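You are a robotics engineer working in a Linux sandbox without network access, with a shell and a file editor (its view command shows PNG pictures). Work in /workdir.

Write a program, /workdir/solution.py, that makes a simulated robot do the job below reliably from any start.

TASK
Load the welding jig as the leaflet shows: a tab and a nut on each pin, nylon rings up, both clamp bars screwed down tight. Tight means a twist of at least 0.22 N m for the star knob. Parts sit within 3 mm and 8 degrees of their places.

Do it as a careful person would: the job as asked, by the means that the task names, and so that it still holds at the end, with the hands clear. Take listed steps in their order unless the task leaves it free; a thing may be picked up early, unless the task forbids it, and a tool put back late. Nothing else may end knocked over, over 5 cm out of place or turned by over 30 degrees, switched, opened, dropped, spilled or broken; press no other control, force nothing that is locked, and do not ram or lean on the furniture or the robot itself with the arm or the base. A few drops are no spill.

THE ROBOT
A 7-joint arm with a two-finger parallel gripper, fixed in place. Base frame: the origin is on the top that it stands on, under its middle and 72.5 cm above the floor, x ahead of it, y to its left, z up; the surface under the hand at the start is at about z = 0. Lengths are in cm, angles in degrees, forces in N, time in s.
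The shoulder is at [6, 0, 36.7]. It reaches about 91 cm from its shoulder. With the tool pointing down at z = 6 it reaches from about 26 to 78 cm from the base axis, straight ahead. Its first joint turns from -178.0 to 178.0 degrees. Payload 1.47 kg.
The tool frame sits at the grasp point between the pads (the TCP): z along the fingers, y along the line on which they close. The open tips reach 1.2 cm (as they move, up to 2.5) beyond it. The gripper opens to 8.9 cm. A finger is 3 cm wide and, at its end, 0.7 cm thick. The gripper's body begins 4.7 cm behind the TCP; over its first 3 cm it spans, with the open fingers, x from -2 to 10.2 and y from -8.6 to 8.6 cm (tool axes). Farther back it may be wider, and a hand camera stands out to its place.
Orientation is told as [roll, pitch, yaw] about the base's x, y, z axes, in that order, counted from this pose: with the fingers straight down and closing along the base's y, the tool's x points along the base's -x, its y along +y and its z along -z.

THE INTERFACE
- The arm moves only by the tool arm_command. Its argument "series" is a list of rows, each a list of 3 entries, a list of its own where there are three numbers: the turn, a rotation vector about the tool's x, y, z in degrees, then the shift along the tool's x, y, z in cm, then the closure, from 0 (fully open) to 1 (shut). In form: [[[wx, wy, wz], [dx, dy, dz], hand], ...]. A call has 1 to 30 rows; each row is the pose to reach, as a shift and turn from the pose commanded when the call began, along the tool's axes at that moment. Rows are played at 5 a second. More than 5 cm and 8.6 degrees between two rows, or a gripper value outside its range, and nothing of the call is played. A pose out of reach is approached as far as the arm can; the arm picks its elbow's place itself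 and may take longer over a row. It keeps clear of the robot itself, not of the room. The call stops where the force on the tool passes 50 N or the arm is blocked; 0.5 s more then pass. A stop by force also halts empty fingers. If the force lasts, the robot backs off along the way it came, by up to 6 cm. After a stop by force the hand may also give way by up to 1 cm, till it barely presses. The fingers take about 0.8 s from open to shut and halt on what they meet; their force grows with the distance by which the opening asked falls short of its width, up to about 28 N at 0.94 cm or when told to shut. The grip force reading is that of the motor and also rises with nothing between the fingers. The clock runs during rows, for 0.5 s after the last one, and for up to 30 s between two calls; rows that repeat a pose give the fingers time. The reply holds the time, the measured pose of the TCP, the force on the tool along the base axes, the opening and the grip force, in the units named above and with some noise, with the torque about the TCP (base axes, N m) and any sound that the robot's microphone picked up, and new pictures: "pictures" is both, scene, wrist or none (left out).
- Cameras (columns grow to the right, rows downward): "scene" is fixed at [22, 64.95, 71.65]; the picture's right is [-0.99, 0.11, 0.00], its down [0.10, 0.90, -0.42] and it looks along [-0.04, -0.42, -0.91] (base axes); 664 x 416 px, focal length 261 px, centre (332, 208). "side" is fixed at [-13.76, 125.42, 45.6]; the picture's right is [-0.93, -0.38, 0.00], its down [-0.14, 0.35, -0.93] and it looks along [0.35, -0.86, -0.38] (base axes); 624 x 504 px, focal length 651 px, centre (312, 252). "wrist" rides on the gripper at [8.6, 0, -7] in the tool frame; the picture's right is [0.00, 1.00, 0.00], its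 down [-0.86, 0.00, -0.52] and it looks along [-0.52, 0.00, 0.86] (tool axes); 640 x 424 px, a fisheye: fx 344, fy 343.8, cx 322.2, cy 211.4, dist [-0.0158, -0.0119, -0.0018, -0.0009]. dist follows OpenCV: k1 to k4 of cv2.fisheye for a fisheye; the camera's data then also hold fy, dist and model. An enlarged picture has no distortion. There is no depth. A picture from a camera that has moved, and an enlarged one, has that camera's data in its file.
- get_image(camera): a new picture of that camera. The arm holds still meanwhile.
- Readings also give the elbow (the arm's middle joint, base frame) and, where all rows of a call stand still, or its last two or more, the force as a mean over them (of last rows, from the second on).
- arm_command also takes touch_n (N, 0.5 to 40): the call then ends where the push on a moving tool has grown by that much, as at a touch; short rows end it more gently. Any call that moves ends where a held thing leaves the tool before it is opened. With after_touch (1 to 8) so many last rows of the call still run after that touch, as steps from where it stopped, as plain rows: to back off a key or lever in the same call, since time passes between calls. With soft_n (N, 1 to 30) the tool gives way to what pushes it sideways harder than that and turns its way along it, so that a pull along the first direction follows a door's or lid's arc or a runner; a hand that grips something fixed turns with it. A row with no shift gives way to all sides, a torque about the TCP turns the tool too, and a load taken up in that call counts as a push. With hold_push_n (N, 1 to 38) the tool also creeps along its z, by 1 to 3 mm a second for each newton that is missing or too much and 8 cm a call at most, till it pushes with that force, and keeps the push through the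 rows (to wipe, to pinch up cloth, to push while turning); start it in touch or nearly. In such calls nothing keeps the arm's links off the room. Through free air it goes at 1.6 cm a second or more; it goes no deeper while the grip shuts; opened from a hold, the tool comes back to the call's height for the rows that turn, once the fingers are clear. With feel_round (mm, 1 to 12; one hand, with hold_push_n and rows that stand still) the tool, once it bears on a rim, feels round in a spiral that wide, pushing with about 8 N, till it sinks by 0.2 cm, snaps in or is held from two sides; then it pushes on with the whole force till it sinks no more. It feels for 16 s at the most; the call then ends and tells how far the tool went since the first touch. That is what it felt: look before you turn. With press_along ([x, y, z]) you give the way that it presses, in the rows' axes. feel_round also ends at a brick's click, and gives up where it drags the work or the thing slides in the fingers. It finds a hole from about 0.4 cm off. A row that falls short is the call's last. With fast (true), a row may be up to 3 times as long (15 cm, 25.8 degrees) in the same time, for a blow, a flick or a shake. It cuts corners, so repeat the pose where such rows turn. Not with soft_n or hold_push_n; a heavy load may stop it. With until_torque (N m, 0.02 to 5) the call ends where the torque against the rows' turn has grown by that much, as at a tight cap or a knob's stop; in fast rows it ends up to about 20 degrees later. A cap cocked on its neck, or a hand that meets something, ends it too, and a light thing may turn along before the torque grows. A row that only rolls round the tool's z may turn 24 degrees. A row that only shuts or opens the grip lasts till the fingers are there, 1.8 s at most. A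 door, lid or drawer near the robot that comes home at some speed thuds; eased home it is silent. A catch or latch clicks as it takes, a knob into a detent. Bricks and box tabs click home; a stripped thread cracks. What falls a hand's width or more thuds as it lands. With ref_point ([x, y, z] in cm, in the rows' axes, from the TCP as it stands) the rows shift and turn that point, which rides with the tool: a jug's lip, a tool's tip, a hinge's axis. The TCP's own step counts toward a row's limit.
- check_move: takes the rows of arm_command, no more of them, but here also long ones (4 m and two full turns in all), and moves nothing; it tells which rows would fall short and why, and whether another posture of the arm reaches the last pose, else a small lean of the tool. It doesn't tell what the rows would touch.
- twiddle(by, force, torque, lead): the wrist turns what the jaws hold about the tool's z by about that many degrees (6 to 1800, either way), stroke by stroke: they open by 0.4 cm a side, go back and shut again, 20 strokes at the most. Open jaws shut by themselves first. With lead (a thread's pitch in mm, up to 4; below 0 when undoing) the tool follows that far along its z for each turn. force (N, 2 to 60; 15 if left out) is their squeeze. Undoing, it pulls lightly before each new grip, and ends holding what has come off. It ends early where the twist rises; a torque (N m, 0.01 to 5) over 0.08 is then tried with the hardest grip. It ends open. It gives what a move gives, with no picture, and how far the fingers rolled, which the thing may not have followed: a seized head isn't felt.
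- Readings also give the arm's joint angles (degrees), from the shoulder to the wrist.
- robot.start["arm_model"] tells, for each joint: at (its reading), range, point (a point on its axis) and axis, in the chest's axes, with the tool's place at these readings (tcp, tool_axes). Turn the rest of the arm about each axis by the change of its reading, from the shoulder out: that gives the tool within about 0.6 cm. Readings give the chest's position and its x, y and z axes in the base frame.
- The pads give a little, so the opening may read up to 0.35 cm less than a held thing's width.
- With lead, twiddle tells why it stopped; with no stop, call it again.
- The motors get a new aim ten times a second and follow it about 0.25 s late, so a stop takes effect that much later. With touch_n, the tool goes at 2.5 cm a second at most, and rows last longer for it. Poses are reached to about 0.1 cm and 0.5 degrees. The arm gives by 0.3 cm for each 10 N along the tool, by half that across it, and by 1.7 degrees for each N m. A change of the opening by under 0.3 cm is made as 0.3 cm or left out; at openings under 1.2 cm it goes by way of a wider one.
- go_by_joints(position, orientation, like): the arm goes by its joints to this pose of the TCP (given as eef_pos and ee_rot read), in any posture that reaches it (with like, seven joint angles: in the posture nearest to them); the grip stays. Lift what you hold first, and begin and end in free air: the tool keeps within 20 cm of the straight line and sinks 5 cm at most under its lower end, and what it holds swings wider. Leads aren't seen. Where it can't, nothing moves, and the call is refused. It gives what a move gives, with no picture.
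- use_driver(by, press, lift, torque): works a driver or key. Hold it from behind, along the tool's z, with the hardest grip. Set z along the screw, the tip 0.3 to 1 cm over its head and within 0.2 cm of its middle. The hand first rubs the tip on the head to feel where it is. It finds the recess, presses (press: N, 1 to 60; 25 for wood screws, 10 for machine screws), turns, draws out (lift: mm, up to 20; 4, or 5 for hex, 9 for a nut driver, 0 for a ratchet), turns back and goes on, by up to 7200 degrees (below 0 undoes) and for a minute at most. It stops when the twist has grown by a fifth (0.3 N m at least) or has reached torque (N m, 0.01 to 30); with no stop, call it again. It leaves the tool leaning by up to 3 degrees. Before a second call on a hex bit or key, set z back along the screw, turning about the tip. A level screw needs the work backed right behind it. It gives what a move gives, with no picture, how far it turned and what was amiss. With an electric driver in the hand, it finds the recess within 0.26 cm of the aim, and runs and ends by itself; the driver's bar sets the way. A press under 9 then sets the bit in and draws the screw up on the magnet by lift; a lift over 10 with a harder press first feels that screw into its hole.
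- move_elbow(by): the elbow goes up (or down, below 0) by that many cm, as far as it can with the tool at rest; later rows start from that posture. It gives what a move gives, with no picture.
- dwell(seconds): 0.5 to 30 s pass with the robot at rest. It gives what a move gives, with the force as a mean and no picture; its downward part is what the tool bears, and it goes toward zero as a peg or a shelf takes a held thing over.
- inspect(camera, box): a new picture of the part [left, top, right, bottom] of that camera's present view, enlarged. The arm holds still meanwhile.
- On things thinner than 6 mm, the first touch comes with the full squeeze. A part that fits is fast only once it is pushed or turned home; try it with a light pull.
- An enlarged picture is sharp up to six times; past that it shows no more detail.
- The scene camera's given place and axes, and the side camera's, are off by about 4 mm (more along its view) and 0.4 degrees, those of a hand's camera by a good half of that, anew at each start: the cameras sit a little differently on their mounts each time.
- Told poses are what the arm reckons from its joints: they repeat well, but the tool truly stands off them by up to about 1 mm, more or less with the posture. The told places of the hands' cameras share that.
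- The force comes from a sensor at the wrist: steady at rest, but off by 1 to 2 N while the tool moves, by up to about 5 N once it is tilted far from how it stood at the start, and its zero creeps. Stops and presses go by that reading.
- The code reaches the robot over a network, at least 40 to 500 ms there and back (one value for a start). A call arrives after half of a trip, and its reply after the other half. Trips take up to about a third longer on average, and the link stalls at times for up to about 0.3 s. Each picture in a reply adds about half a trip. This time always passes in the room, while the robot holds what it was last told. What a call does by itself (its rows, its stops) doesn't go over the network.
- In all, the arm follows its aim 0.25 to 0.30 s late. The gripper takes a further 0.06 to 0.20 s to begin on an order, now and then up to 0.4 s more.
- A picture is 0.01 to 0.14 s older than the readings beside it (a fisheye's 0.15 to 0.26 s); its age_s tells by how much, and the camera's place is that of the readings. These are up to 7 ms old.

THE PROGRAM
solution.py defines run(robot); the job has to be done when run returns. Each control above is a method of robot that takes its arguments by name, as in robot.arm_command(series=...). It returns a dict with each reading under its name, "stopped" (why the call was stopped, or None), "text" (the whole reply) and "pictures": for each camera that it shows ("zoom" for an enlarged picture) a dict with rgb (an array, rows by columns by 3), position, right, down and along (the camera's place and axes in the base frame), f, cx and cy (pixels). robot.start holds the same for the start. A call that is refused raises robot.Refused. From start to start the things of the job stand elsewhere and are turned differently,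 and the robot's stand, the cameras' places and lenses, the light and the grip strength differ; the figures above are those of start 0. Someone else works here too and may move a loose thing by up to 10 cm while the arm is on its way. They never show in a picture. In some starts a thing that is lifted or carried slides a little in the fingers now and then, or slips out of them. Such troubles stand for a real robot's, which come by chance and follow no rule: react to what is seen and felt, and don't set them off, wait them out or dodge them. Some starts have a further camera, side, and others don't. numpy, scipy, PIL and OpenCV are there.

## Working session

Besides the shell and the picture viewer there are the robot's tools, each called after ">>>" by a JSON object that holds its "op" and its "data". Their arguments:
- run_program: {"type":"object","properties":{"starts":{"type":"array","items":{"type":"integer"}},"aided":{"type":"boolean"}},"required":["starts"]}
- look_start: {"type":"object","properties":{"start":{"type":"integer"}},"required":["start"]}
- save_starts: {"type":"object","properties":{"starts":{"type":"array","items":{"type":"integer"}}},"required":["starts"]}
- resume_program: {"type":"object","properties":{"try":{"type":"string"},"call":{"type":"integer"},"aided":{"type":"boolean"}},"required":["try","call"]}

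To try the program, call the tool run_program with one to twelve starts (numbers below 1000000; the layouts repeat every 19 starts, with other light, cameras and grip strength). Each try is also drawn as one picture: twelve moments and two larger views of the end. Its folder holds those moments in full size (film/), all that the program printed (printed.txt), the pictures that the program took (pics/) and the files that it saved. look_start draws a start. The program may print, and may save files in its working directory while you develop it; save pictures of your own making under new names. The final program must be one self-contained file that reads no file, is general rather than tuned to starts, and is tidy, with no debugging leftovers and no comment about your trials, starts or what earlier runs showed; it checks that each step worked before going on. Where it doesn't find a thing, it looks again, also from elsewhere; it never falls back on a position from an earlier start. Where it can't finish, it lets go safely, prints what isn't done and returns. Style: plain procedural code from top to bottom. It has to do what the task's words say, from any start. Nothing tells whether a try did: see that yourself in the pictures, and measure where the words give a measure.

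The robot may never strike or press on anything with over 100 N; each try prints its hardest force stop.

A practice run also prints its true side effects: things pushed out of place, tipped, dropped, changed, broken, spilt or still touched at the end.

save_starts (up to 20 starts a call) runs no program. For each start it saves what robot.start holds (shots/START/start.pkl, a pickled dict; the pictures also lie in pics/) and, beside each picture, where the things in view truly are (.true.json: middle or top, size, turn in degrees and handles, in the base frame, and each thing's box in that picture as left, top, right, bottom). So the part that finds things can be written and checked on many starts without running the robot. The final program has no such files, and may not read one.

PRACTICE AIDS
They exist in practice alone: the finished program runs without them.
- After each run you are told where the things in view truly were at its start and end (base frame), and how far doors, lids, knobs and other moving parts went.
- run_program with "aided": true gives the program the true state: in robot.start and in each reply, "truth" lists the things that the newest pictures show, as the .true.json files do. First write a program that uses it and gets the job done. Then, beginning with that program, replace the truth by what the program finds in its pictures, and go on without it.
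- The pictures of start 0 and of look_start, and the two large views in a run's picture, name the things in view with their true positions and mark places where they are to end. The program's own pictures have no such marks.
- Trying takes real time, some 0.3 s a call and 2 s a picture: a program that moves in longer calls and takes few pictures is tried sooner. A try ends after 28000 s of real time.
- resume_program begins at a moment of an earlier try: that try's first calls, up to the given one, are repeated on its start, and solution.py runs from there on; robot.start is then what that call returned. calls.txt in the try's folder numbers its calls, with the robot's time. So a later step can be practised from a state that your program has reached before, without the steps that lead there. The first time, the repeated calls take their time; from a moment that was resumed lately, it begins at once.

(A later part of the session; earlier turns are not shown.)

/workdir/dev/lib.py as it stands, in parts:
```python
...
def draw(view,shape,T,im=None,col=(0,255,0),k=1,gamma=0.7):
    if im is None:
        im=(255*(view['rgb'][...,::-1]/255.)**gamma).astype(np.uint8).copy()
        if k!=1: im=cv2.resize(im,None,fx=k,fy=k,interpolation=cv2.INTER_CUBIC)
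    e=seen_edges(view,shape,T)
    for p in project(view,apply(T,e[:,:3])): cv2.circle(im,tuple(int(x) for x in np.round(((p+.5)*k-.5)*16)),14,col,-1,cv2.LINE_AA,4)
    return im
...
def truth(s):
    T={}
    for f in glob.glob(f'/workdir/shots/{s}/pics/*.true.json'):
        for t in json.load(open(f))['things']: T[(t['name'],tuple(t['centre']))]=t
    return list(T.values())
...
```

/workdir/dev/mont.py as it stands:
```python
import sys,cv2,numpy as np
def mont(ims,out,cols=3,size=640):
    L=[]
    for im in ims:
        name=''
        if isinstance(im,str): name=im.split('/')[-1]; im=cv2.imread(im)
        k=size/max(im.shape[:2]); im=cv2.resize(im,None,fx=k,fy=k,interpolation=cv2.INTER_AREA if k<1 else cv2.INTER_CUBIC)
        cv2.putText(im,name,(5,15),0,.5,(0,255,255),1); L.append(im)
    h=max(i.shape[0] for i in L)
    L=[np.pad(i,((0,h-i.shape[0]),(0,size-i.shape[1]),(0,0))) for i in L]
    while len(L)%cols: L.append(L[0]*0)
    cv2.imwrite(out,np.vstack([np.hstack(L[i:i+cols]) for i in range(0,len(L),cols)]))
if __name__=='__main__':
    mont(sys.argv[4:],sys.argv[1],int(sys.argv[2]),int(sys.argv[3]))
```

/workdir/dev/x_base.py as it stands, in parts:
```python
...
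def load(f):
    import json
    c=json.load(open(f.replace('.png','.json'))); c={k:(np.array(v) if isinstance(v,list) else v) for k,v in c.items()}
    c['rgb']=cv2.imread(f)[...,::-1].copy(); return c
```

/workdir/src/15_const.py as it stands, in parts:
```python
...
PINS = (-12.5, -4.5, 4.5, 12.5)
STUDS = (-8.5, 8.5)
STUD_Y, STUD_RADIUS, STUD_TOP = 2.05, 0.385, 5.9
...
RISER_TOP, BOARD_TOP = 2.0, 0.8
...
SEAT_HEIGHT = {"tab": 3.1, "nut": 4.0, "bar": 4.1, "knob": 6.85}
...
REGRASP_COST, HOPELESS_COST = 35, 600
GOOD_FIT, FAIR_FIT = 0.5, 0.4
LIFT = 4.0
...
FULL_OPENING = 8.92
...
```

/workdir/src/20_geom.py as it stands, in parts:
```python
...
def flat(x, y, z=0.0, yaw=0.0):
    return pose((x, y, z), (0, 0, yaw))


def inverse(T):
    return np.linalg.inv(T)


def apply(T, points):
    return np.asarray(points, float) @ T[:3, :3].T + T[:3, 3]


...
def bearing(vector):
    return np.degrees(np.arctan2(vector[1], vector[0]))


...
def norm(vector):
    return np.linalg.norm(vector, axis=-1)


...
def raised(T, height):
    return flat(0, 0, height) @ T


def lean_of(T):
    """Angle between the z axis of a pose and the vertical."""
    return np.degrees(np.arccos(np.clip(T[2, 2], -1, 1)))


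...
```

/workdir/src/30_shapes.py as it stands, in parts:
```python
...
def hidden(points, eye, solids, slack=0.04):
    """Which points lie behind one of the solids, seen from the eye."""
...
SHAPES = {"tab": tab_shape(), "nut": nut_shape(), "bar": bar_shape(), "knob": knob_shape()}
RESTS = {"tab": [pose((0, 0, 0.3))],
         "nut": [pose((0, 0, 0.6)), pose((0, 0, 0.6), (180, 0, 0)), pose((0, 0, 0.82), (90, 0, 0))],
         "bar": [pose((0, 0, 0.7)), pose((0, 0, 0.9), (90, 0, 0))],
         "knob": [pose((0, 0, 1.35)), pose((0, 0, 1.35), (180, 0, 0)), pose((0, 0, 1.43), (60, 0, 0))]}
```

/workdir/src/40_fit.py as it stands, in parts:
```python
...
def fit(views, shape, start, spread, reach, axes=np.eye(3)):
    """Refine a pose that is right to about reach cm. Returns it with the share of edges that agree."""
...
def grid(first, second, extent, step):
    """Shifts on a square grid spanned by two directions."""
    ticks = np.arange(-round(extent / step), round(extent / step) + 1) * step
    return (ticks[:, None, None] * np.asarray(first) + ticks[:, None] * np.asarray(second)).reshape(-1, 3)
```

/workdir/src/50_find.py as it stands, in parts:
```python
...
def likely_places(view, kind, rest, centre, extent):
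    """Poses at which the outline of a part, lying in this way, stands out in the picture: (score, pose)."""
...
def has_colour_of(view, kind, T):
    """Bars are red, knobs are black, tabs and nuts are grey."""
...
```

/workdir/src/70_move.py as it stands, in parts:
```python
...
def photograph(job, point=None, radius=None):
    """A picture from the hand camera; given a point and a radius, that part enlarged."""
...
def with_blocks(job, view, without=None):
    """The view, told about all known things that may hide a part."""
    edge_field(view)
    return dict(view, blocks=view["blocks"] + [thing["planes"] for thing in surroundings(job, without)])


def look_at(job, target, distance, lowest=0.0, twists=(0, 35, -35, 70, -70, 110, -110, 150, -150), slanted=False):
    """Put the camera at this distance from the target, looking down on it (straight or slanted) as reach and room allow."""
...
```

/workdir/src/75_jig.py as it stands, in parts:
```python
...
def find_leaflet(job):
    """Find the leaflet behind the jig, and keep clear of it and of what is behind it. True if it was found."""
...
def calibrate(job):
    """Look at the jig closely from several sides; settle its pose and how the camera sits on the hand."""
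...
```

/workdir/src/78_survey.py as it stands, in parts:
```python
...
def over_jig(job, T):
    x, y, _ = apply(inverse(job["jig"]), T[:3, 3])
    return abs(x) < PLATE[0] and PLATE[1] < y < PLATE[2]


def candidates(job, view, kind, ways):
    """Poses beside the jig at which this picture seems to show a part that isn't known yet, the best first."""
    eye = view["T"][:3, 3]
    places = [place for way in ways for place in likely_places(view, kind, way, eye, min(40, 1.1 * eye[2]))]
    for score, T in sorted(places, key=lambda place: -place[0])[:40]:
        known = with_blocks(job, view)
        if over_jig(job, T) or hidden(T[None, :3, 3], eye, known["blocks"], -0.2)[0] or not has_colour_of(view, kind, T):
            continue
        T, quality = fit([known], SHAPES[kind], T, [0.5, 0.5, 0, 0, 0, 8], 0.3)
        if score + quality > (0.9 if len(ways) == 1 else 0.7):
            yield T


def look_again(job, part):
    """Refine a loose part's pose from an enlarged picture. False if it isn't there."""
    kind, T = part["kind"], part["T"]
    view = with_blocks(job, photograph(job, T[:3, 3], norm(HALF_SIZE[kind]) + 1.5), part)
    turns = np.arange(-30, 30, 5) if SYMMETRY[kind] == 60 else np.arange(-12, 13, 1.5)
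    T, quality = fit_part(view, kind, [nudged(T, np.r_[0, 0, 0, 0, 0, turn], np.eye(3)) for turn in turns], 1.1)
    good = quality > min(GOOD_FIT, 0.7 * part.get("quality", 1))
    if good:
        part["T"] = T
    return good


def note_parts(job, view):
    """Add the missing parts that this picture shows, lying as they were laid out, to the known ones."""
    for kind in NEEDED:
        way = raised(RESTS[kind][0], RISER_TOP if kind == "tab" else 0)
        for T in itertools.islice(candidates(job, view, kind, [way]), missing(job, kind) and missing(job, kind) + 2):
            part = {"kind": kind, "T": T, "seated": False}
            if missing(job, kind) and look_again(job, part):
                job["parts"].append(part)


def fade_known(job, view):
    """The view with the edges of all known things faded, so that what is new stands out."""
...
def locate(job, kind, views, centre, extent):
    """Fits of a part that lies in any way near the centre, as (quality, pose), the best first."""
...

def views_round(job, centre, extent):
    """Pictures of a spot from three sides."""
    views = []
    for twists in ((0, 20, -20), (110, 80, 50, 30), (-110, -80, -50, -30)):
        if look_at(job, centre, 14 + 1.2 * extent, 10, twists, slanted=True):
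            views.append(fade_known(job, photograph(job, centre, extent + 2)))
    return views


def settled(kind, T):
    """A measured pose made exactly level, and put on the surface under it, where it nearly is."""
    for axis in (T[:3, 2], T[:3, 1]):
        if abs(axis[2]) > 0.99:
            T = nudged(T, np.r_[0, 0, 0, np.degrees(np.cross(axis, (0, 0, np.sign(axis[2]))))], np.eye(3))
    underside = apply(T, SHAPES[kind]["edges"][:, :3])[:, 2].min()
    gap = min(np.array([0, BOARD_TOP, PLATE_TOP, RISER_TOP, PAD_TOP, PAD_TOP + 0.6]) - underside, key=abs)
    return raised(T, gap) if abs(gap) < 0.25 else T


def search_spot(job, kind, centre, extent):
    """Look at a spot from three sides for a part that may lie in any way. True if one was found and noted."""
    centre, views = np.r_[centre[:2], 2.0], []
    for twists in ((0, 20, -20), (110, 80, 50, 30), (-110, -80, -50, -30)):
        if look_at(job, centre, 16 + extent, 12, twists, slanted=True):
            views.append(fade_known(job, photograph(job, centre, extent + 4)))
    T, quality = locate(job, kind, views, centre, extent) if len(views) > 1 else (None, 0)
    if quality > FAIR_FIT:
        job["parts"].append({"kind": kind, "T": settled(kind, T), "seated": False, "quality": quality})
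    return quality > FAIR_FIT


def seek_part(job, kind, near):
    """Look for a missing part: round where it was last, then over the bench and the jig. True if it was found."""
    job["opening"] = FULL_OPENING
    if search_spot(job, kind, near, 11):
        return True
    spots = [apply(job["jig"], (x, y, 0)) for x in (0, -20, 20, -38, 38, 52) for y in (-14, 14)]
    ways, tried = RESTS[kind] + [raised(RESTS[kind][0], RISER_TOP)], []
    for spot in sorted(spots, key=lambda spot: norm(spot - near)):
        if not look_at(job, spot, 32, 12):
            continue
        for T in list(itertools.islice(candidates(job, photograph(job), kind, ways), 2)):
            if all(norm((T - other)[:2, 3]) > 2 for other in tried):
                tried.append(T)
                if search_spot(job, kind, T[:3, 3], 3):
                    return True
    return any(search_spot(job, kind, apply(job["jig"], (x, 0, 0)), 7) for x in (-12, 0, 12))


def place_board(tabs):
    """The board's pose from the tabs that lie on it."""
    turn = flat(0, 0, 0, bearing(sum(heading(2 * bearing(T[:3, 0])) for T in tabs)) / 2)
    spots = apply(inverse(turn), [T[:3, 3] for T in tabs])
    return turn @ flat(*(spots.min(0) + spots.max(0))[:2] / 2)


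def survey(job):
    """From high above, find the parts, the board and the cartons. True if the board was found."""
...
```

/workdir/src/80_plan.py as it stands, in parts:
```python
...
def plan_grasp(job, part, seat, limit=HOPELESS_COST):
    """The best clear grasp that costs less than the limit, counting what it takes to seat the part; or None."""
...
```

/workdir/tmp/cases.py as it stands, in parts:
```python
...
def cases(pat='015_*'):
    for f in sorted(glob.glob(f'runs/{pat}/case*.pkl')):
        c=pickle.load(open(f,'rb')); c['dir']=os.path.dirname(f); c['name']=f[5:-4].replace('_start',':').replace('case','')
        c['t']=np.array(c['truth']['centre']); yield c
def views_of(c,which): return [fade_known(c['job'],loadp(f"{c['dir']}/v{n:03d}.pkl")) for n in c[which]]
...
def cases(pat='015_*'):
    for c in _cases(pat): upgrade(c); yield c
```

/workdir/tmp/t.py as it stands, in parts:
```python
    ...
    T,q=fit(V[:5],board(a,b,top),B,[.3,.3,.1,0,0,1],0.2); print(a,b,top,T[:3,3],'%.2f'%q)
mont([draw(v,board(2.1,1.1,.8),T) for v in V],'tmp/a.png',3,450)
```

```bash
cd /workdir && cat src/85_act* src/90_run* dev/hook.py dev/tail.py dev/inject.py; cat tmp/cases.py tmp/t12.py
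```

```text
# ---------------------------------------------------------------- handling the parts

def lose(job, part, where):
    """A part isn't where it was thought to be: forget it, get the hand clear and look for it."""
    job["parts"] = [other for other in job["parts"] if other is not part]
    job["held"] = None
    if job["tool"][2, 3] < 10:
        job["opening"] = min(job["width"] + 0.8, FULL_OPENING)
        follow(job, [raised(job["commanded"], 3)], 0.5, touch_n=10)
    seek_part(job, part["kind"], np.r_[where[:2], 0])


def still_held(job):
    """True if the fingers still have the part, even if it has turned in them; if not, it is looked for."""
    if job["held"] is not None and abs(job["width"] - job["held width"]) > 0.4:
        set_opening(job, 0)
        job.update({"held width": job["width"], "direct": False})
        if job["width"] < 0.4:
            lose(job, job["held"], (job["tool"] @ job["grip"])[:3, 3])
    return job["held"] is not None


def hover_over(job, part, seat):
    """Plan a grasp, go above it and look again, until plan and hand agree. Returns the plan, or None."""
    for look in range(6):
        plan = plan_grasp(job, part, seat)
        if plan is None:
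            return None
        job["opening"] = plan["opening"]
        if look and is_near(plan["hover"], job["commanded"], 0.8, 8):
            return plan
        if not travel(job, plan["hover"]):
            part.setdefault("failed", []).append(plan["tool"])
            return None
        if not look_again(job, part):
            lose(job, part, part["T"][:3, 3])
            return None
    return None


def pick(job, part, seat):
    """Take a loose part. True if it is in the fingers, lifted."""
    plan = hover_over(job, part, seat)
    if plan is None:
        return False
    follow(job, [plan["hover"]])
    follow(job, [between(plan["tool"], plan["hover"], 0.5)], 0.5, touch_n=5)
    job["commanded"] = job["tool"]
    if not job["reply"]["stopped"] and not follow(job, [plan["tool"]], 0.4, touch_n=5):
        follow(job, [raised(job["commanded"], 0.15)])
    if is_near(plan["tool"], job["tool"], 0.45, 3):
        set_opening(job, 0)
    if not plan["width"] - 0.45 < job["width"] < plan["spread"] + 0.4:
        part.setdefault("failed", []).append(plan["tool"])
        set_opening(job, plan["opening"])
        follow(job, [plan["hover"]], 2)
        return False
    grip = inverse(job["tool"]) @ plan["tool"] @ plan["grip"]
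    job.update({"held": part, "grip": grip, "held width": job["width"], "direct": plan["direct"]})
    lifted = follow(job, plan["exit"], 0.5, touch_n=12)
    if still_held(job) and not lifted and job["tool"][2, 3] < plan["exit"][-1][2, 3] - 1:
        follow(job, [plan["tool"]], 0.5, touch_n=12)
        let_go(job, plan["opening"] - job["width"], LIFT)
        part.setdefault("failed", []).append(plan["tool"])
    return job["held"] is not None


def check_grip(job):
    """Measure how the part sits in the fingers. True if it was seen there."""
    kind, tool = job["held"]["kind"], job["tool"]
    shape, axes = SHAPES[kind], tool[:3, :3]
    expected = tool @ job["grip"]
    view = photograph(job, expected[:3, 3], 0.8 * norm(HALF_SIZE[kind]) + 1.2)
    twist = 8 if kind == "knob" else 1.5
    starts = [nudged(expected, np.r_[0, 0, 0, 0, turn, 0], axes) for turn in range(-30, 31, 5)]
    near = search(view, shape, [expected], grid(axes[:, 0], axes[:, 1], 0.25, 0.04), 0.04)
    far = search(view, shape, starts, grid(axes[:, 0], axes[:, 2], 1.5, 0.08), 0.06, keep=4)
    fits = [fit([view], shape, T, [0.3, 0.1, 0.03, 0.5, 0.7, twist], 0.12, axes) for T in near]
    for T in far:
        T, quality = fit([view], shape, T, [0.4, 0.2, 0.4, 1, 6, twist], 0.2, axes)
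        fits.append((T, quality - 0.05))
    T, quality = max(fits, key=lambda entry: entry[1], default=(expected, 0))
    if quality > GOOD_FIT - 0.1:
        job["grip"] = inverse(tool) @ T
    job["held"]["T"] = tool @ job["grip"]
    return quality > GOOD_FIT - 0.1


def jig_correction(job, seat):
    """The small shift by which the jig is seen off its known pose from here."""
    view = photograph(job, seat[:3, 3], 9)
    view["blocks"] += [planes for part in job["parts"] for planes in solids_of(part)]
    here = flat(*seat[:3, 3])
    T, quality = fit([view], JIG, job["jig"], [0.08, 0.08, 0.04, 0, 0, 0.02], 0.15)
    return pose((T @ inverse(job["jig"]) @ here)[:3, 3] - seat[:3, 3]) if quality > 0.4 else np.eye(4)


def let_go(job, spare, rise):
    """Open the fingers a little and lift them off the part."""
    job["held"].update(T=job["tool"] @ job["grip"], quality=1)
    job["held"] = None
    set_opening(job, job["width"] + spare)
    return follow(job, [raised(job["commanded"], rise)], 1.5)


def set_down(job, seat):
    """Put the held part on the bench, to take it again in a better way."""
    part = job["held"]
    tool = plan_set_down(job, seat)
    if tool is None:
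        return False
    arrived = travel(job, raised(tool, LIFT))
    if not still_held(job) or not arrived:
        return False
    follow(job, [raised(tool, 1.5)], 0.5, touch_n=4) and follow(job, [raised(tool, -0.5)], 0.15, touch_n=3)
    if not still_held(job):
        return False
    lean = off_upright(part["kind"], job["tool"] @ job["grip"])
    let_go(job, 1.5, LIFT)
    part["T"] = flat(*part["T"][:2, 3], 0, bearing(part["T"][:3, 0])) @ RESTS[part["kind"]][0]
    part["failed"] = []
    if lean > 10:
        lose(job, part, part["T"][:3, 3])
    return True


def lower_on_seat(job, goal):
    """Slide the held part down its pin or stud. Returns the height that it still lacks."""
    kind = job["held"]["kind"]
    tool, entry = goal @ inverse(job["grip"]), seating_height(kind)

    def lacking():
        return (job["tool"] @ job["grip"])[2, 3] - goal[2, 3]

    if home_in(job, tool, (entry + 0.9, entry + 0.6, entry + 0.35)) > 0.25:
        return lacking()
    follow(job, [raised(tool, -0.25)], 0.12, touch_n=4)
    on_line = norm((job["tool"] - tool)[:2, 3]) < 0.25
    if lacking() > 0.15 and job["width"] > job["held width"] - 0.4 and on_line and kind != "tab":
        down = job["tool"][:3, :3].T @ (0, 0, -1)
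        rows = rows_for(np.eye(4), [np.eye(4)] * 15, job["opening"])
        take_reading(job, job["robot"].arm_command(series=rows, hold_push_n=8, feel_round=3, press_along=down.tolist()))
        if lacking() > 0.15:
            follow(job, [raised(job["commanded"], -lacking() - 0.25)], 0.12, touch_n=5)
    return lacking()


def put_on_seat(job, seat):
    """Carry the held part over its seat and lower it. True once it is let go there."""
    kind = job["held"]["kind"]
    clear = seating_height(kind) + 1.3
    for _ in range(4):
        goal = plan_seating(job, kind, job["grip"], job["width"], seat, surroundings(job), job["commanded"])
        if goal is None:
            return False
        arrived = travel(job, raised(goal, clear) @ inverse(job["grip"]))
        if not (still_held(job) and arrived and job["direct"] and check_grip(job)):
            return False
        tool = goal @ inverse(job["grip"])
        if not is_near(raised(tool, clear), job["commanded"], 0.6, 4) or room_at(job, tool, [job["width"]], surroundings(job)) < -0.1:
            continue
        off_fence = pose(-FENCE_GAP[kind] * job["jig"][:3, 1])
        lacking = lower_on_seat(job, off_fence @ jig_correction(job, seat) @ goal)
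        if lacking < 0.25 or job["width"] < job["held width"] - 0.4:
            let_go(job, job["held width"] + 0.7 - job["width"], seating_height(kind) + 2.5)
            return True
        follow(job, [raised(job["commanded"], clear - lacking)], 1)
    return False


def sits_on(kind, T, seat):
    turn = abs(wrap((bearing(T[:3, 0]) - bearing(seat[:3, 0])) * 360 / SYMMETRY[kind])) * SYMMETRY[kind] / 360
    return norm((T - seat)[:3, 3]) < 0.26 and off_upright(kind, T) < 6 and (turn < 6 or kind == "knob")


def check_seated(job, part, seat):
    """Look at a part on the jig. True if it sits in its place."""
    kind = part["kind"]
    shape = SHAPES[kind]
    view = with_blocks(job, photograph(job, seat[:3, 3], 0.8 * norm(HALF_SIZE[kind]) + 1.5), part)
    turns = range(0, 60, 5) if SYMMETRY[kind] == 60 else range(-8, 9, 2)
    heights = np.arange(-1, 2.4, 0.06)[:, None] * (0, 0, 1)
    likely = search(view, shape, [seat @ flat(0, 0, 0, turn) for turn in turns], heights, 0.06)
    T, quality = max((fit([view], shape, T, [0.08, 0.08, 0.3, 2, 2, 4], 0.15) for T in likely),
                     key=lambda entry: entry[1], default=(seat, 0))
    part["seated"] = quality > FAIR_FIT and sits_on(kind, T, seat)
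    if part["seated"]:
        part["T"] = T
    return part["seated"]


def next_part(job, kind, seat):
    """The loose part to take next: one that lies in the way of the seat, else the nearest that gave no trouble."""
    def distance(part):
        return norm((part["T"] - seat)[:2, 3])

    loose = [part for part in job["parts"] if part["kind"] == kind and not part["seated"]]
    in_the_way = [part for part in loose if over_jig(job, part["T"]) and distance(part) < 2 * HALF_SIZE[kind][0]]
    return min(in_the_way or loose, key=lambda part: distance(part) + 100 * part.get("troubles", 0), default=None)


def fill(job, kind, seat):
    """Bring a part of this kind onto the seat. Returns the part, or None."""
    for _ in range(16):
        part = job["held"] or next_part(job, kind, seat)
        if part is None:
            if not (missing(job, kind) and seek_part(job, kind, seat[:3, 3])):
                return None
        elif job["held"] is None and sits_on(kind, part["T"], seat):
            part["seated"] = True
            return part
        elif job["held"] is None and not pick(job, part, seat):
            part["troubles"] = part.get("troubles", 0) + 1
        elif job["direct"] and put_on_seat(job, seat):
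            if check_seated(job, part, seat):
                return part
            lose(job, part, seat[:3, 3])
        elif job["held"] is not None:
            set_down(job, seat)
    return None


def tighten(job, knob, seat):
    """Screw a knob down from where it sits on its stud. True if it is down and tight."""
    job["opening"] = 2 * HALF_SIZE["knob"][0] + 1.4
    tool = grasp_pose(knob["T"][:3, 3] + (0, 0, GRASP_HEIGHT["knob"]), bearing(job["commanded"][:3, 0]), 3.6, DEPTHS["knob"][0])
    if not (travel(job, raised(tool, LIFT)) and follow(job, [tool], 0.4, touch_n=5)):
        return False
    for _ in range(8):
        reply = take_reading(job, job["robot"].twiddle(by=720, force=15, torque=TIGHTENING_TORQUE, lead=THREAD_PITCH_MM))
        if reply["stopped"]:
            break
    job["opening"] = job["width"]
    follow(job, [raised(job["commanded"], LIFT)], 1.5)
    return check_seated(job, knob, raised(seat, -KNOB_TRAVEL))


# ---------------------------------------------------------------- the job

def start_job(robot):
    job = {"robot": robot, "model": read_arm_model(robot.start), "opening": FULL_OPENING, "fixed": robot_body(),
           "jig": None, "parts": [], "held": None, "grip": None, "mount error": np.eye(4)}
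    take_reading(job, robot.start)
    job["lens"] = make_view(robot.start["pictures"]["wrist"])
    job["mount"] = inverse(job["tool"]) @ job["lens"]["T"]
    return job


def load_jig(job):
    """Do the leaflet's steps in order. Returns what isn't done, or None."""
    if not find_jig(job):
        return "the jig wasn't found"
    if not survey(job):
        return "the leaflet wasn't found"
    if not calibrate(job):
        return "the jig couldn't be measured"
    for kind in ("tab", "nut", "bar", "knob"):
        for x, y in [(x, 0) for x in PINS] if kind in ("tab", "nut") else [(x, STUD_Y) for x in STUDS]:
            seat = job["jig"] @ flat(x, y, SEAT_HEIGHT[kind], 90 if kind == "tab" else 0)
            part = fill(job, kind, seat)
            if part is None:
                return f"the {kind} at {x} cm along the jig isn't in place"
            if kind == "knob" and not tighten(job, part, seat):
                return f"the knob at {x} cm along the jig isn't tight"
    return None


def run(robot):
    job = start_job(robot)
    trouble = load_jig(job)
    follow(job, [raised(job["commanded"], 8)])
    print(f"Not done: {trouble}." if trouble else "The jig is loaded and both knobs are tight.")


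# ---- development hooks
import pickle as _pk, time as _tm
np.set_printoptions(precision=2, suppress=True, linewidth=200)
_D = {'n': 0, 'depth': 0}
def log(*a):
    with open('log.txt', 'a') as f: print('  ' * _D['depth'] + ' '.join(str(x) for x in a), file=f)
def _p(T):
    return '[%.2f %.2f %.2f | az %.1f lean %.1f]' % (*T[:3, 3], bearing(T[:3, 0]), min(lean_of(T), 180 - lean_of(T)) if T[2,2]<-0.3 else lean_of(T))
def _s(x):
    if isinstance(x, np.ndarray) and x.shape == (4, 4): return _p(x)
    if isinstance(x, dict):
        if 'robot' in x: return ''
        if 'rgb' in x: return 'view%s' % x.get('id', '')
        if 'kind' in x and 'T' in x: return '<%s %s>' % (x['kind'], _p(x['T']))
        if 'edges' in x: return 'shape'
        return '{' + ', '.join('%s: %s' % (k, _s(v)) for k, v in x.items()) + '}'
    if isinstance(x, (list, tuple)): return '(' + ', '.join(_s(y) for y in x[:5]) + (' ..%d' % len(x) if len(x) > 5 else '') + ')'
    if isinstance(x, (float, np.floating)): return '%.2f' % x
    if isinstance(x, np.ndarray) and x.size > 12: return 'array%s' % (x.shape,)
    return str(x)
def _trace(name, enter=False):
    f = globals().get(name)
    if f is None: return
    def g(*a, **k):
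        args = ' '.join(_s(x) for x in a if _s(x)) + ''.join(' %s=%s' % (n, _s(v)) for n, v in k.items())
        t = _tm.process_time()
        if enter:
            log('>', name, args); _D['depth'] += 1
        try: r = f(*a, **k)
        finally:
            if enter: _D['depth'] -= 1
        t = _tm.process_time() - t
        log('<' if enter else '-', name, '' if enter else args, '=>', _s(r), '(%.1fs)' % t if t > 1 else '')
        return r
    globals()[name] = g
_KNOWN = {'stops so far', 'mean force', "joints allow a turn about the tool's z of", 'clock','eef_pos','ee_rot','ft_force','torque','width','gripper_force','joint angles','elbow','chest position','chest axes','stopped','text','pictures','truth','arm_model'}
_take = take_reading
def take_reading(job, reply, planned=None):
    r = _take(job, reply, planned); _D['job'] = job
    log('.', 't%.0f' % reply['clock'], _p(job['tool']), 'w%.2f' % reply['width'], 'F', reply['ft_force'], 'M', reply['torque'], 'J', [int(j) for j in reply['joint angles']], reply.get('stopped') or '',
        'g%.0f' % reply['gripper_force'], *['KEY %s: %s' % (k, str(v)[:100]) for k, v in reply.items() if k not in _KNOWN])
    return r
_photo = photograph
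def photograph(job, *a, **k):
    v = _photo(job, *a, **k); _D['n'] += 1; v['id'] = _D['n']
    _pk.dump({k: x for k, x in v.items() if k != 'rgb'} | {'png': cv2.imencode('.jpg', v['rgb'][..., ::-1], [cv2.IMWRITE_JPEG_QUALITY, 97])[1], 'tool': job['tool'], 'width': job['width'], 'jig': job['jig']}, open('v%03d.pkl' % v['id'], 'wb'))
    log('* view%d' % v['id'], 'f%.0f' % v['f'][0])
    return v

class _Spy:
    def __init__(self, robot): self.r = robot
    def __getattr__(self, n):
        f = getattr(self.r, n)
        if n != 'check_move': return f
        def g(**k):
            try: r = f(**k)
            except self.r.Refused as e:
                log('! check refused', str(e)[:200]); raise
            if 'fall short' in r['text']: log('! check', len(k['series']), r['text'][:260].replace('\n', ' '))
            return r
        return g
for _n in ('find_jig','survey','calibrate','straighten_arm','fill','pick','put_on_seat','set_down','tighten','lower_on_seat','home_in','lose','seek_part','search_spot','travel','look_at','final_check','take_off'): _trace(_n,True)
for _n in ('locate','plan_grasp','look_again','check_grip','jig_correction','check_seated','plan_set_down','find_cartons','fit_leaflet','fit_part','still_held'): _trace(_n)
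_run = run
def run(robot):
    try: _run(_Spy(robot))
    finally:
        j = _D.get('job')
        if j:
            _pk.dump({k: v for k, v in j.items() if k not in ('robot', 'reply', 'lens')}, open('job.pkl', 'wb'))
            print('clock', j['reply']['clock'], 'views', _D['n'])
_cg = check_grip
def check_grip(job):
    g = job['grip']; r = _cg(job); d = inverse(g) @ job['grip']; log('  grip change', (job['grip'] - g)[:3, 3], g[:3, :3] @ turn_of(d)); return r
# practice drops (development only)
import random as _rnd
_I={'n':0,'dropped':set()}
_follow=follow
def follow(job, waypoints, stride=4.5, **o):
    if job['held'] is not None and stride==2.5 and _I.get('armed'):
        _I['armed']=False
        poses=stepped(job['commanded'],waypoints,stride)
        over=[i for i,T in enumerate(poses) if over_jig(job,T@job['grip'])]
        u=_I['rng'].random()
        k=_I['rng'].choice(over) if over and u<0.7 else _I['rng'].randrange(len(poses))
        if k>2: _follow(job,poses[:k-1],stride)
        part=poses[max(0,k-1):k+1]; part=stepped(job['commanded'],part,stride); w=job['width']
        rows=rows_for(job['commanded'],part+[part[-1]]*3,w+0.9)
        take_reading(job,job['robot'].arm_command(series=rows),part[-1]); set_opening(job,0)
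        log('INJECTED DROP',job['held']['kind'],apply(inverse(job['jig']),(job['tool']@job['grip'])[:3,3]))
        return False
    return _follow(job,waypoints,stride,**o)
_fill=fill
def fill(job,kind,seat):
    _I.setdefault('rng',_rnd.Random(int(abs(job['jig'][0,3])*1000)+SEED))
    _I['armed']=_I['rng'].random()<RATE[kind]
    return _fill(job,kind,seat)
def tighten(job,knob,seat): return True
def true_loose(job,kind):
    r=job['robot'].get_image(camera='wrist'); L=r['truth']; L=L['things'] if isinstance(L,dict) else L
    if isinstance(L,dict): L=sum((v['things'] if isinstance(v,dict) else v for v in L.values()),[])
    L=[t for t in L if t['name'].endswith(kind)]
    return [t for t in L if all(norm(np.array(t['centre'])-p['T'][:3,3])>0.7 for p in job['parts'] if p['kind']==kind)]
exec(open('dev/lib.py').read())
def cases(pat='015_*'):
    for f in sorted(glob.glob(f'runs/{pat}/case*.pkl')):
        c=pickle.load(open(f,'rb')); c['dir']=os.path.dirname(f); c['name']=f[5:-4].replace('_start',':').replace('case','')
        c['t']=np.array(c['truth']['centre']); yield c
def views_of(c,which): return [fade_known(c['job'],loadp(f"{c['dir']}/v{n:03d}.pkl")) for n in c[which]]
def upgrade(c):
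    job=c['job']; s=int(c['dir'].split('start')[1])
    if 'board' in job: return
    tabs=[flat(*t['centre'],t['yaw']) for t in truth(s) if t['name']=='strap tab']
    job['board']=place_board(tabs); job['false finds']=[]
    job['fixed']=[o for o in job['fixed'] if o['margin']!=0.05]+[obstacle(moved_solid(job["board"], planes), 0.05) for planes in BOARD["solids"]]
    L=job['fixed'][4]['planes']; n=L[0,:3]; yaw=bearing(n)+90; R=flat(0,0,0,yaw); o=R[:3,:3]@np.array([L[1,3]-21,-L[0,3],0]); job['leaflet']=flat(*o,yaw)
    steeper = np.vstack([solid(rectangle(-21.5, 21.5, 0, 20), 0, 27.2), (0, -0.88, 0.475, 0)])
    job['fixed'][4]=obstacle(moved_solid(job["leaflet"], steeper), 0.35)
_cases=cases
def cases(pat='015_*'):
    for c in _cases(pat): upgrade(c); yield c
exec(open('tmp/cases.py').read())
for n,c in enumerate(cases()):
    if n%2!=int(sys.argv[1]): continue
    kind=c['kind']; job=c['job']; out=[]
    for which,cen,ext in (('wide',c['near'],11),('close',c['cc'],2)):
        t0=time.time(); F=locate(job,kind,views_of(c,which),cen,ext); L=[]
        for q,T in F:
            if all(norm((T-o)[:2,3])>2 for _,o in L): L.append((q,T))
        rank=[i for i,(q,T) in enumerate(L) if norm(T[:3,3]-c['t'])<1.5]
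        false=max([q for q,T in L if norm(T[:3,3]-c['t'])>1.5],default=0)
        out.append('| %s rank %s '%(which,rank[:1])+('q%.2f lean %d err %.2f'%(L[rank[0]][0],lean_of(L[rank[0]][1]),norm(L[rank[0]][1][:3,3]-c['t'])) if rank else '')+' false %.2f %.0fs'%(false,time.time()-t0))
    print(c['name'][4:],kind,c['truth']['tilt'],*out,flush=True)
```

```bash
cd /workdir && grep -h "twist" runs/014_*/log.txt | cut -c1-330 | head -5; python3 - <<'E'
exec(open('dev/lib.py').read())
import collections
print(collections.Counter((t['name'],t.get('tilt')) for s in range(19) for t in truth(s)))
E
cat dev/lib.py | head -40; cat dev/brief.py
```

```text
  > look_at [53.25 18.93  2.8 ] 19 twists=(-130)
  > look_at [43.34  9.04  2.8 ] 19 twists=(-45)
  > look_at [53.25 18.93  2.8 ] 19 twists=(45)
  > look_at [43.34  9.04  2.8 ] 19 twists=(130)
  . t635 [55.89 18.34 8.48 | az 48.5 lean 0.9] w5.21 F [-0.5, -0.4, -0.2] M [0.05, -0.07, 0.01] J [9, 35, 11, 112, -11, 34, -20] the twist at the wrist rose to the torque asked for g0 KEY fingers rolled: 37.0 KEY strokes: 2
Counter({('strap tab', 0): 76, ('nylon insert nut', 0): 76, ('clamp bar', 0): 38, ('star knob', 0): 38, ('leaflet', 0): 14, ('carton of torch cups', 0): 5, ('parts board', 0): 3})
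import glob,json,pickle,os,time
for _f in sorted(glob.glob('/workdir/src/*.py')): exec(compile(open(_f).read(),_f,'exec'))
import sys; sys.path.insert(0,'/workdir/dev')
from mont import mont
np.set_printoptions(precision=2,suppress=True,linewidth=160)
def loadv(f):
    c=json.load(open(f.replace('.png','.json'))); c['rgb']=cv2.imread(f)[...,::-1].copy(); return make_view(c)
def draw(view,shape,T,im=None,col=(0,255,0),k=1,gamma=0.7):
    if im is None:
        im=(255*(view['rgb'][...,::-1]/255.)**gamma).astype(np.uint8).copy()
        if k!=1: im=cv2.resize(im,None,fx=k,fy=k,interpolation=cv2.INTER_CUBIC)
    e=seen_edges(view,shape,T)
    for p in project(view,apply(T,e[:,:3])): cv2.circle(im,tuple(int(x) for x in np.round(((p+.5)*k-.5)*16)),14,col,-1,cv2.LINE_AA,4)
    return im
def tool_of(view):
    c=np.eye(4); c[:3,:3]=Rotation.from_matrix(np.array([[0,1,0],[-.8565,0,-.5162],[-.5162,0,.8565]]).T).as_matrix(); c[:3,3]=(8.57,0,-7.04)
    return view['told']@inverse(c)
def truth(s):
    T={}
    for f in glob.glob(f'/workdir/shots/{s}/pics/*.true.json'):
        for t in json.load(open(f))['things']: T[(t['name'],tuple(t['centre']))]=t
    return list(T.values())
def loadp(f):
    v=pickle.load(open(f,'rb')); v['rgb']=cv2.imdecode(v.pop('png'),1)[...,::-1].copy(); return v
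def survey_views(run):
    J,e=pickle.load(open(f'runs/{run}/cal.pkl','rb')); L=[]
    for i in range(2,8):
        v=loadp(f'runs/{run}/v{i:03d}.pkl')
        if v['dist'] is not None: L.append(v)
    return J,e,L
RUNS={0:'009_start0',5:'009_start5',**{s:f'010_start{s}' for s in (1,3,7,9,11,14,17,18)}}
import sys,re
# compact view of a log: python3 dev/brief.py run [from-pattern-count]
L=open(f'runs/{sys.argv[1]}/log.txt').read().split('\n')
skip=('still_held','fit_part','* view','< travel  => True','> travel','< look_at','plan_grasp')
a=int(sys.argv[2]) if len(sys.argv)>2 else 0; b=int(sys.argv[3]) if len(sys.argv)>3 else len(L)
for i,l in enumerate(L):
    if not a<=i<b or any(s in l for s in skip): continue
    l=re.sub(r' KEY (mean force|joints allow)[^K]*','',l); l=re.sub(r'stopped in row (\d+): the force on the tool changed.*',r'TOUCH\1',l)
    print(i,re.sub(r'^( +)',lambda m:' '*(len(m.group(1))//2),l)[:190])
```

```bash
cd /workdir && python3 - <<'E'
import re
p='src/78_survey.py'; s=open(p).read()
a=s.index('def views_round'); b=s.index('def settled')
s=s[:a]+s[b:]
a=s.index('def search_spot'); b=s.index('def place_board')
s=s[:a]+'''def search_spot(job, kind, centre, extent):
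    """Look at a spot from three sides for a part that may lie in any way. Returns the fits, the best first."""
    centre, views = np.r_[centre[:2], 2.0], []
    for twists in ((0, 20, -20), (110, 80, 50, 30), (-110, -80, -50, -30)):
        if look_at(job, centre, 14 + 1.2 * extent, 10, twists, slanted=True):
            views.append(fade_known(job, photograph(job, centre, extent + 3)))
    return locate(job, kind, views, centre, extent) if len(views) > 1 else []


def search_areas(job, near):
    """Where to look for a part that was last near a place, as (centre, extent): there first, then ever farther off."""
    on_jig = [(apply(job["jig"], (x, 0, 0)), 6) for x in (-12, 0, 12)]
    on_bench = [(spot, 11) for spot in near + grid(job["jig"][:3, 0], job["jig"][:3, 1], 80, 16)
                if (job["bench"][:, :3] @ spot < job["bench"][:, 3] + 8).all() and norm(spot - near) > 1]
    return [(near, 4), (near, 11)] + sorted(on_jig + on_bench, key=lambda area: norm(area[0] - near))


def seek_part(job, kind, near):
    """Search for a missing part, checking each likely place from close by. True if it was found and noted."""
    job["opening"] = FULL_OPENING
    checked = []
    for centre, extent in search_areas(job, np.r_[near[:2], 0]):
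        likely = []
        for quality, T in search_spot(job, kind, centre, extent):
            if quality > FAINT_FIT and all(norm(T[:2, 3] - spot[:2]) > 2 for spot in checked + likely):
                likely.append(T[:3, 3])
        for spot in likely[:4]:
            checked.append(spot)
            for quality, T in search_spot(job, kind, spot, 2)[:1]:
                if quality > CLOSE_FIT:
                    job["parts"].append({"kind": kind, "T": settled(kind, T), "seated": False, "quality": quality})
                    return True
    return False


'''+s[b:]
a=s.index('def candidates'); b=s.index('def look_again')
s=s[:a]+'''def candidates(job, view, kind):
    """Poses beside the jig at which this picture seems to show a part that isn't known yet, the best first."""
    eye = view["T"][:3, 3]
    places = likely_places(view, kind, raised(RESTS[kind][0], RISER_TOP if kind == "tab" else 0), eye, min(40, 1.1 * eye[2]))
    for score, T in sorted(places, key=lambda place: -place[0])[:40]:
        known = with_blocks(job, view)
        if over_jig(job, T) or hidden(T[None, :3, 3], eye, known["blocks"], -0.2)[0] or not has_colour_of(view, kind, T):
            continue
        T, quality = fit([known], SHAPES[kind], T, [0.5, 0.5, 0, 0, 0, 8], 0.3)
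        if score + quality > 0.9:
            yield T


'''+s[b:]
s=s.replace('''        way = raised(RESTS[kind][0], RISER_TOP if kind == "tab" else 0)
        for T in itertools.islice(candidates(job, view, kind, [way]),''','''        for T in itertools.islice(candidates(job, view, kind),''')
open(p,'w').write(s)

p='src/15_const.py'; s=open(p).read()
s=s.replace("GOOD_FIT, FAIR_FIT = 0.5, 0.4","GOOD_FIT, CLOSE_FIT, FAIR_FIT, FAINT_FIT = 0.5, 0.45, 0.4, 0.22")
open(p,'w').write(s)

p='src/90_run.py'; s=open(p).read()
s=s.replace('''"jig": None, "parts": [], "held": None,''','''"jig": None, "parts": [], "false finds": [], "held": None,''')
s=s.replace('''    if not survey(job):
        return "the leaflet wasn't found"
    if not calibrate(job):
        return "the jig couldn't be measured"
''','''    if not find_leaflet(job):
        return "the leaflet wasn't found"
    if not calibrate(job):
        return "the jig couldn't be measured"
    if not survey(job):
        return "the board with the tabs wasn't found"
''')
open(p,'w').write(s)
E
cat > tmp/t13.py <<'E'
exec(open('tmp/cases.py').read())
class R:
    Refused=Exception
    def check_move(self,**k): return {'text':'ok'}
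for n,c in enumerate(cases()):
    if n%2!=int(sys.argv[1]): continue
    kind=c['kind']; job=c['job']; job['robot']=R()
    F=locate(job,kind,views_of(c,'close'),c['cc'],2)
    if not F: print(c['name'],'none'); continue
    q,T=F[0]; part={'kind':kind,'T':settled(kind,T),'seated':False}; job['parts'].append(part)
    taken=[p['T'][:3,3] for p in job['parts'] if p['kind']==kind and p['seated']]
    seats=[job['jig']@flat(x,y,SEAT_HEIGHT[kind],90 if kind=='tab' else 0) for x,y in ([(x,0) for x in PINS] if kind in('tab','nut') else [(x,STUD_Y) for x in STUDS])]
    seat=[s for s in seats if all(norm(s[:3,3]-t)>1 for t in taken)][0]
    t0=time.time(); P=plan_grasp(job,part,seat)
    print(c['name'][4:],kind,'q%.2f lean %d'%(q,lean_of(T)),apply(inverse(job['jig']),T[:3,3]),'PLAN' ,None if P is None else ('cost %d direct %s lean %d'%(P['cost'],P['direct'],180-lean_of(P['tool']))),'%.0fs'%(time.time()-t0),flush=True)
    pickle.dump((part,seat),open('tmp/part_%s.pkl'%c['name'].replace('/','_').replace(':','_'),'wb'))
E
export OMP_NUM_THREADS=1 OPENBLAS_NUM_THREADS=1; (timeout 560 python3 tmp/t13.py 0 > tmp/o0.txt 2>&1 & timeout 560 python3 tmp/t13.py 1 > tmp/o1.txt 2>&1; wait); sort tmp/o0.txt tmp/o1.txt
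```

```text
12/01 nut q0.64 lean 90 [-8.99 -1.51  2.34] PLAN cost 159 direct False lean 50 2s
12/02 nut q0.80 lean 0 [-0.68 -0.7   2.11] PLAN cost 8 direct True lean 0 0s
12/03 nut q0.75 lean 0 [29.49 15.16  0.48] PLAN cost 6 direct True lean 0 0s
12/04 nut q0.64 lean 91 [32.58 19.19  0.79] PLAN cost 142 direct False lean 28 1s
13/01 tab q0.72 lean 17 [-19.48  -2.26   1.1 ] PLAN cost 30 direct True lean 15 0s
13/02 tab q0.73 lean 21 [-9.72 -6.62  1.46] PLAN cost 35 direct True lean 6 0s
13/03 tab q0.72 lean 21 [-4.82 -6.83  1.4 ] PLAN cost 22 direct True lean 3 0s
13/04 nut q0.79 lean 0 [ -0.59 -13.03   0.55] PLAN cost 6 direct True lean 0 0s
13/05 nut q0.61 lean 92 [10.48 12.3   0.78] PLAN cost 192 direct False lean 20 4s
13/06 nut q0.73 lean 0 [ -2.33 -11.91   0.54] PLAN cost 6 direct True lean 0 0s
13/07 nut q0.54 lean 92 [11.53  2.1   4.2 ] PLAN cost 142 direct False lean 28 1s
13/08 nut q0.66 lean 0 [11.13  0.8   3.89] PLAN cost 48 direct True lean 0 1s
13/09 bar q0.74 lean 0 [-7.61 14.71  0.68] PLAN cost 36 direct True lean 20 0s
13/10 bar q0.81 lean 0 [26.46 -6.48  0.69] PLAN cost 20 direct True lean 10 0s
13/11 knob q0.75 lean 179 [14.06 14.33  1.29] PLAN None 24s
14/01 tab q0.64 lean 1 [-12.49   0.05   3.04] PLAN cost 10 direct True lean 0 0s
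14/02 tab q0.47 lean 29 [-10.24   2.41   4.84] PLAN cost 70 direct False lean 4 1s
14/03 nut q0.72 lean 1 [-7.97 -6.42  0.54] PLAN cost 32 direct True lean 10 0s
14/04 nut q0.76 lean 1 [3.84 9.36 0.54] PLAN cost 6 direct True lean 0 0s
14/05 nut q0.80 lean 0 [ 8.92 -1.28  2.12] PLAN cost 6 direct True lean 0 0s
14/06 nut q0.67 lean 0 [12.55 -0.05  3.95] PLAN cost 6 direct True lean 0 0s
14/07 bar q0.80 lean 0 [ 3.58 16.98  0.69] PLAN cost 16 direct True lean 10 0s
14/08 bar q0.86 lean 0 [ 18.94 -10.08   0.64] PLAN cost 7 direct True lean 0 0s
15/01 tab q0.34 lean 86 [-33.94 -14.78   2.62] PLAN cost 257 direct False lean 3 2s
15/02 tab q0.81 lean 2 [-19.51 -14.28   0.35] PLAN cost 15 direct True lean 0 0s
16/01 tab q0.61 lean 31 [-7.47 -1.11  2.69] PLAN cost 84 direct False lean 10 2s
16/02 tab q0.62 lean 23 [-29.45  -0.23   1.9 ] PLAN cost 61 direct False lean 20 3s
16/03 tab q0.50 lean 24 [-30.63  -8.6    1.85] PLAN cost 59 direct False lean 20 2s
17/01 tab q0.56 lean 20 [-19.24   0.38   1.08] PLAN cost 45 direct False lean 0 1s
6/01 nut q0.66 lean 0 [-12.49   0.02   3.93] PLAN cost 6 direct True lean 0 0s
6/02 nut q0.67 lean 0 [-3.84 -2.54  3.92] PLAN cost 6 direct True lean 0 0s
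6/03 nut q0.73 lean 0 [-4.99 12.47  0.45] PLAN cost 6 direct True lean 0 0s
6/04 nut q0.73 lean 0 [19.18 -0.37  0.59] PLAN cost 22 direct True lean 9 1s
6/05 bar q0.79 lean 3 [18.14 16.6   0.68] PLAN None 38s
```

```bash
cd /workdir && cat > tmp/t14.py <<'E'
exec(open('tmp/cases.py').read())
ims=[]
for c in cases():
    if c['name'][4:] in ('13/11','6/05','15/01'):
        part,seat=pickle.load(open('tmp/part_%s.pkl'%c['name'].replace('/','_').replace(':','_'),'rb'))
        job=c['job']; print(c['name'],c['truth'],part['T'][:3,3],'in leaflet',apply(inverse(job['leaflet']),part['T'][:3,3]),bearing((inverse(job['leaflet'])@part['T'])[:3,0]), 'leaflet',job['leaflet'][:3,3],bearing(job['leaflet'][:3,0]))
        for v in views_of(c,'close')[:2]+views_of(c,'wide')[:1]:
            ims.append(cv2.resize(draw(v,SHAPES[part['kind']],part['T']),(420,420)))
cv2.imwrite('tmp/a.png',np.vstack([np.hstack(ims[i:i+3]) for i in range(0,9,3)]))
E
timeout 200 python3 tmp/t14.py
```

```text
015:13/11 {'name': 'star knob', 'centre': [48.7, -6.3, 1.4], 'size': [3.6, 3.6, 2.7], 'yaw': -80.0, 'tilt': 180, 'foot_top_z': [0.0, 2.7]} [48.58 -6.34  1.32] in leaflet [14.01 -2.5   1.32] 176.2807460724082 leaflet [60.47  1.49  0.  ] -136.4897366887572
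015:15/01 {'name': 'strap tab', 'centre': [8.8, 71.4, 2.3], 'size': [5.8, 4.0, 0.6], 'yaw': -36.0, 'tilt': 0, 'foot_top_z': [2.0, 2.6]} [ 9.7  72.97  2.62] in leaflet [-34.97 -33.22   2.62] -129.6599749194081 leaflet [43.61 38.66  0.  ] -88.86557634302913
015:6/05 {'name': 'clamp bar', 'centre': [40.3, -17.8, 0.7], 'size': [11.0, 1.8, 1.4], 'yaw': -134.0, 'tilt': 180, 'foot_top_z': [0.0, 1.4]} [ 40.39 -17.78   0.7 ] in leaflet [18.51 -0.75  0.7 ] -173.70854314660485 leaflet [55.16 -6.6   0.  ] -140.58701612137017
```

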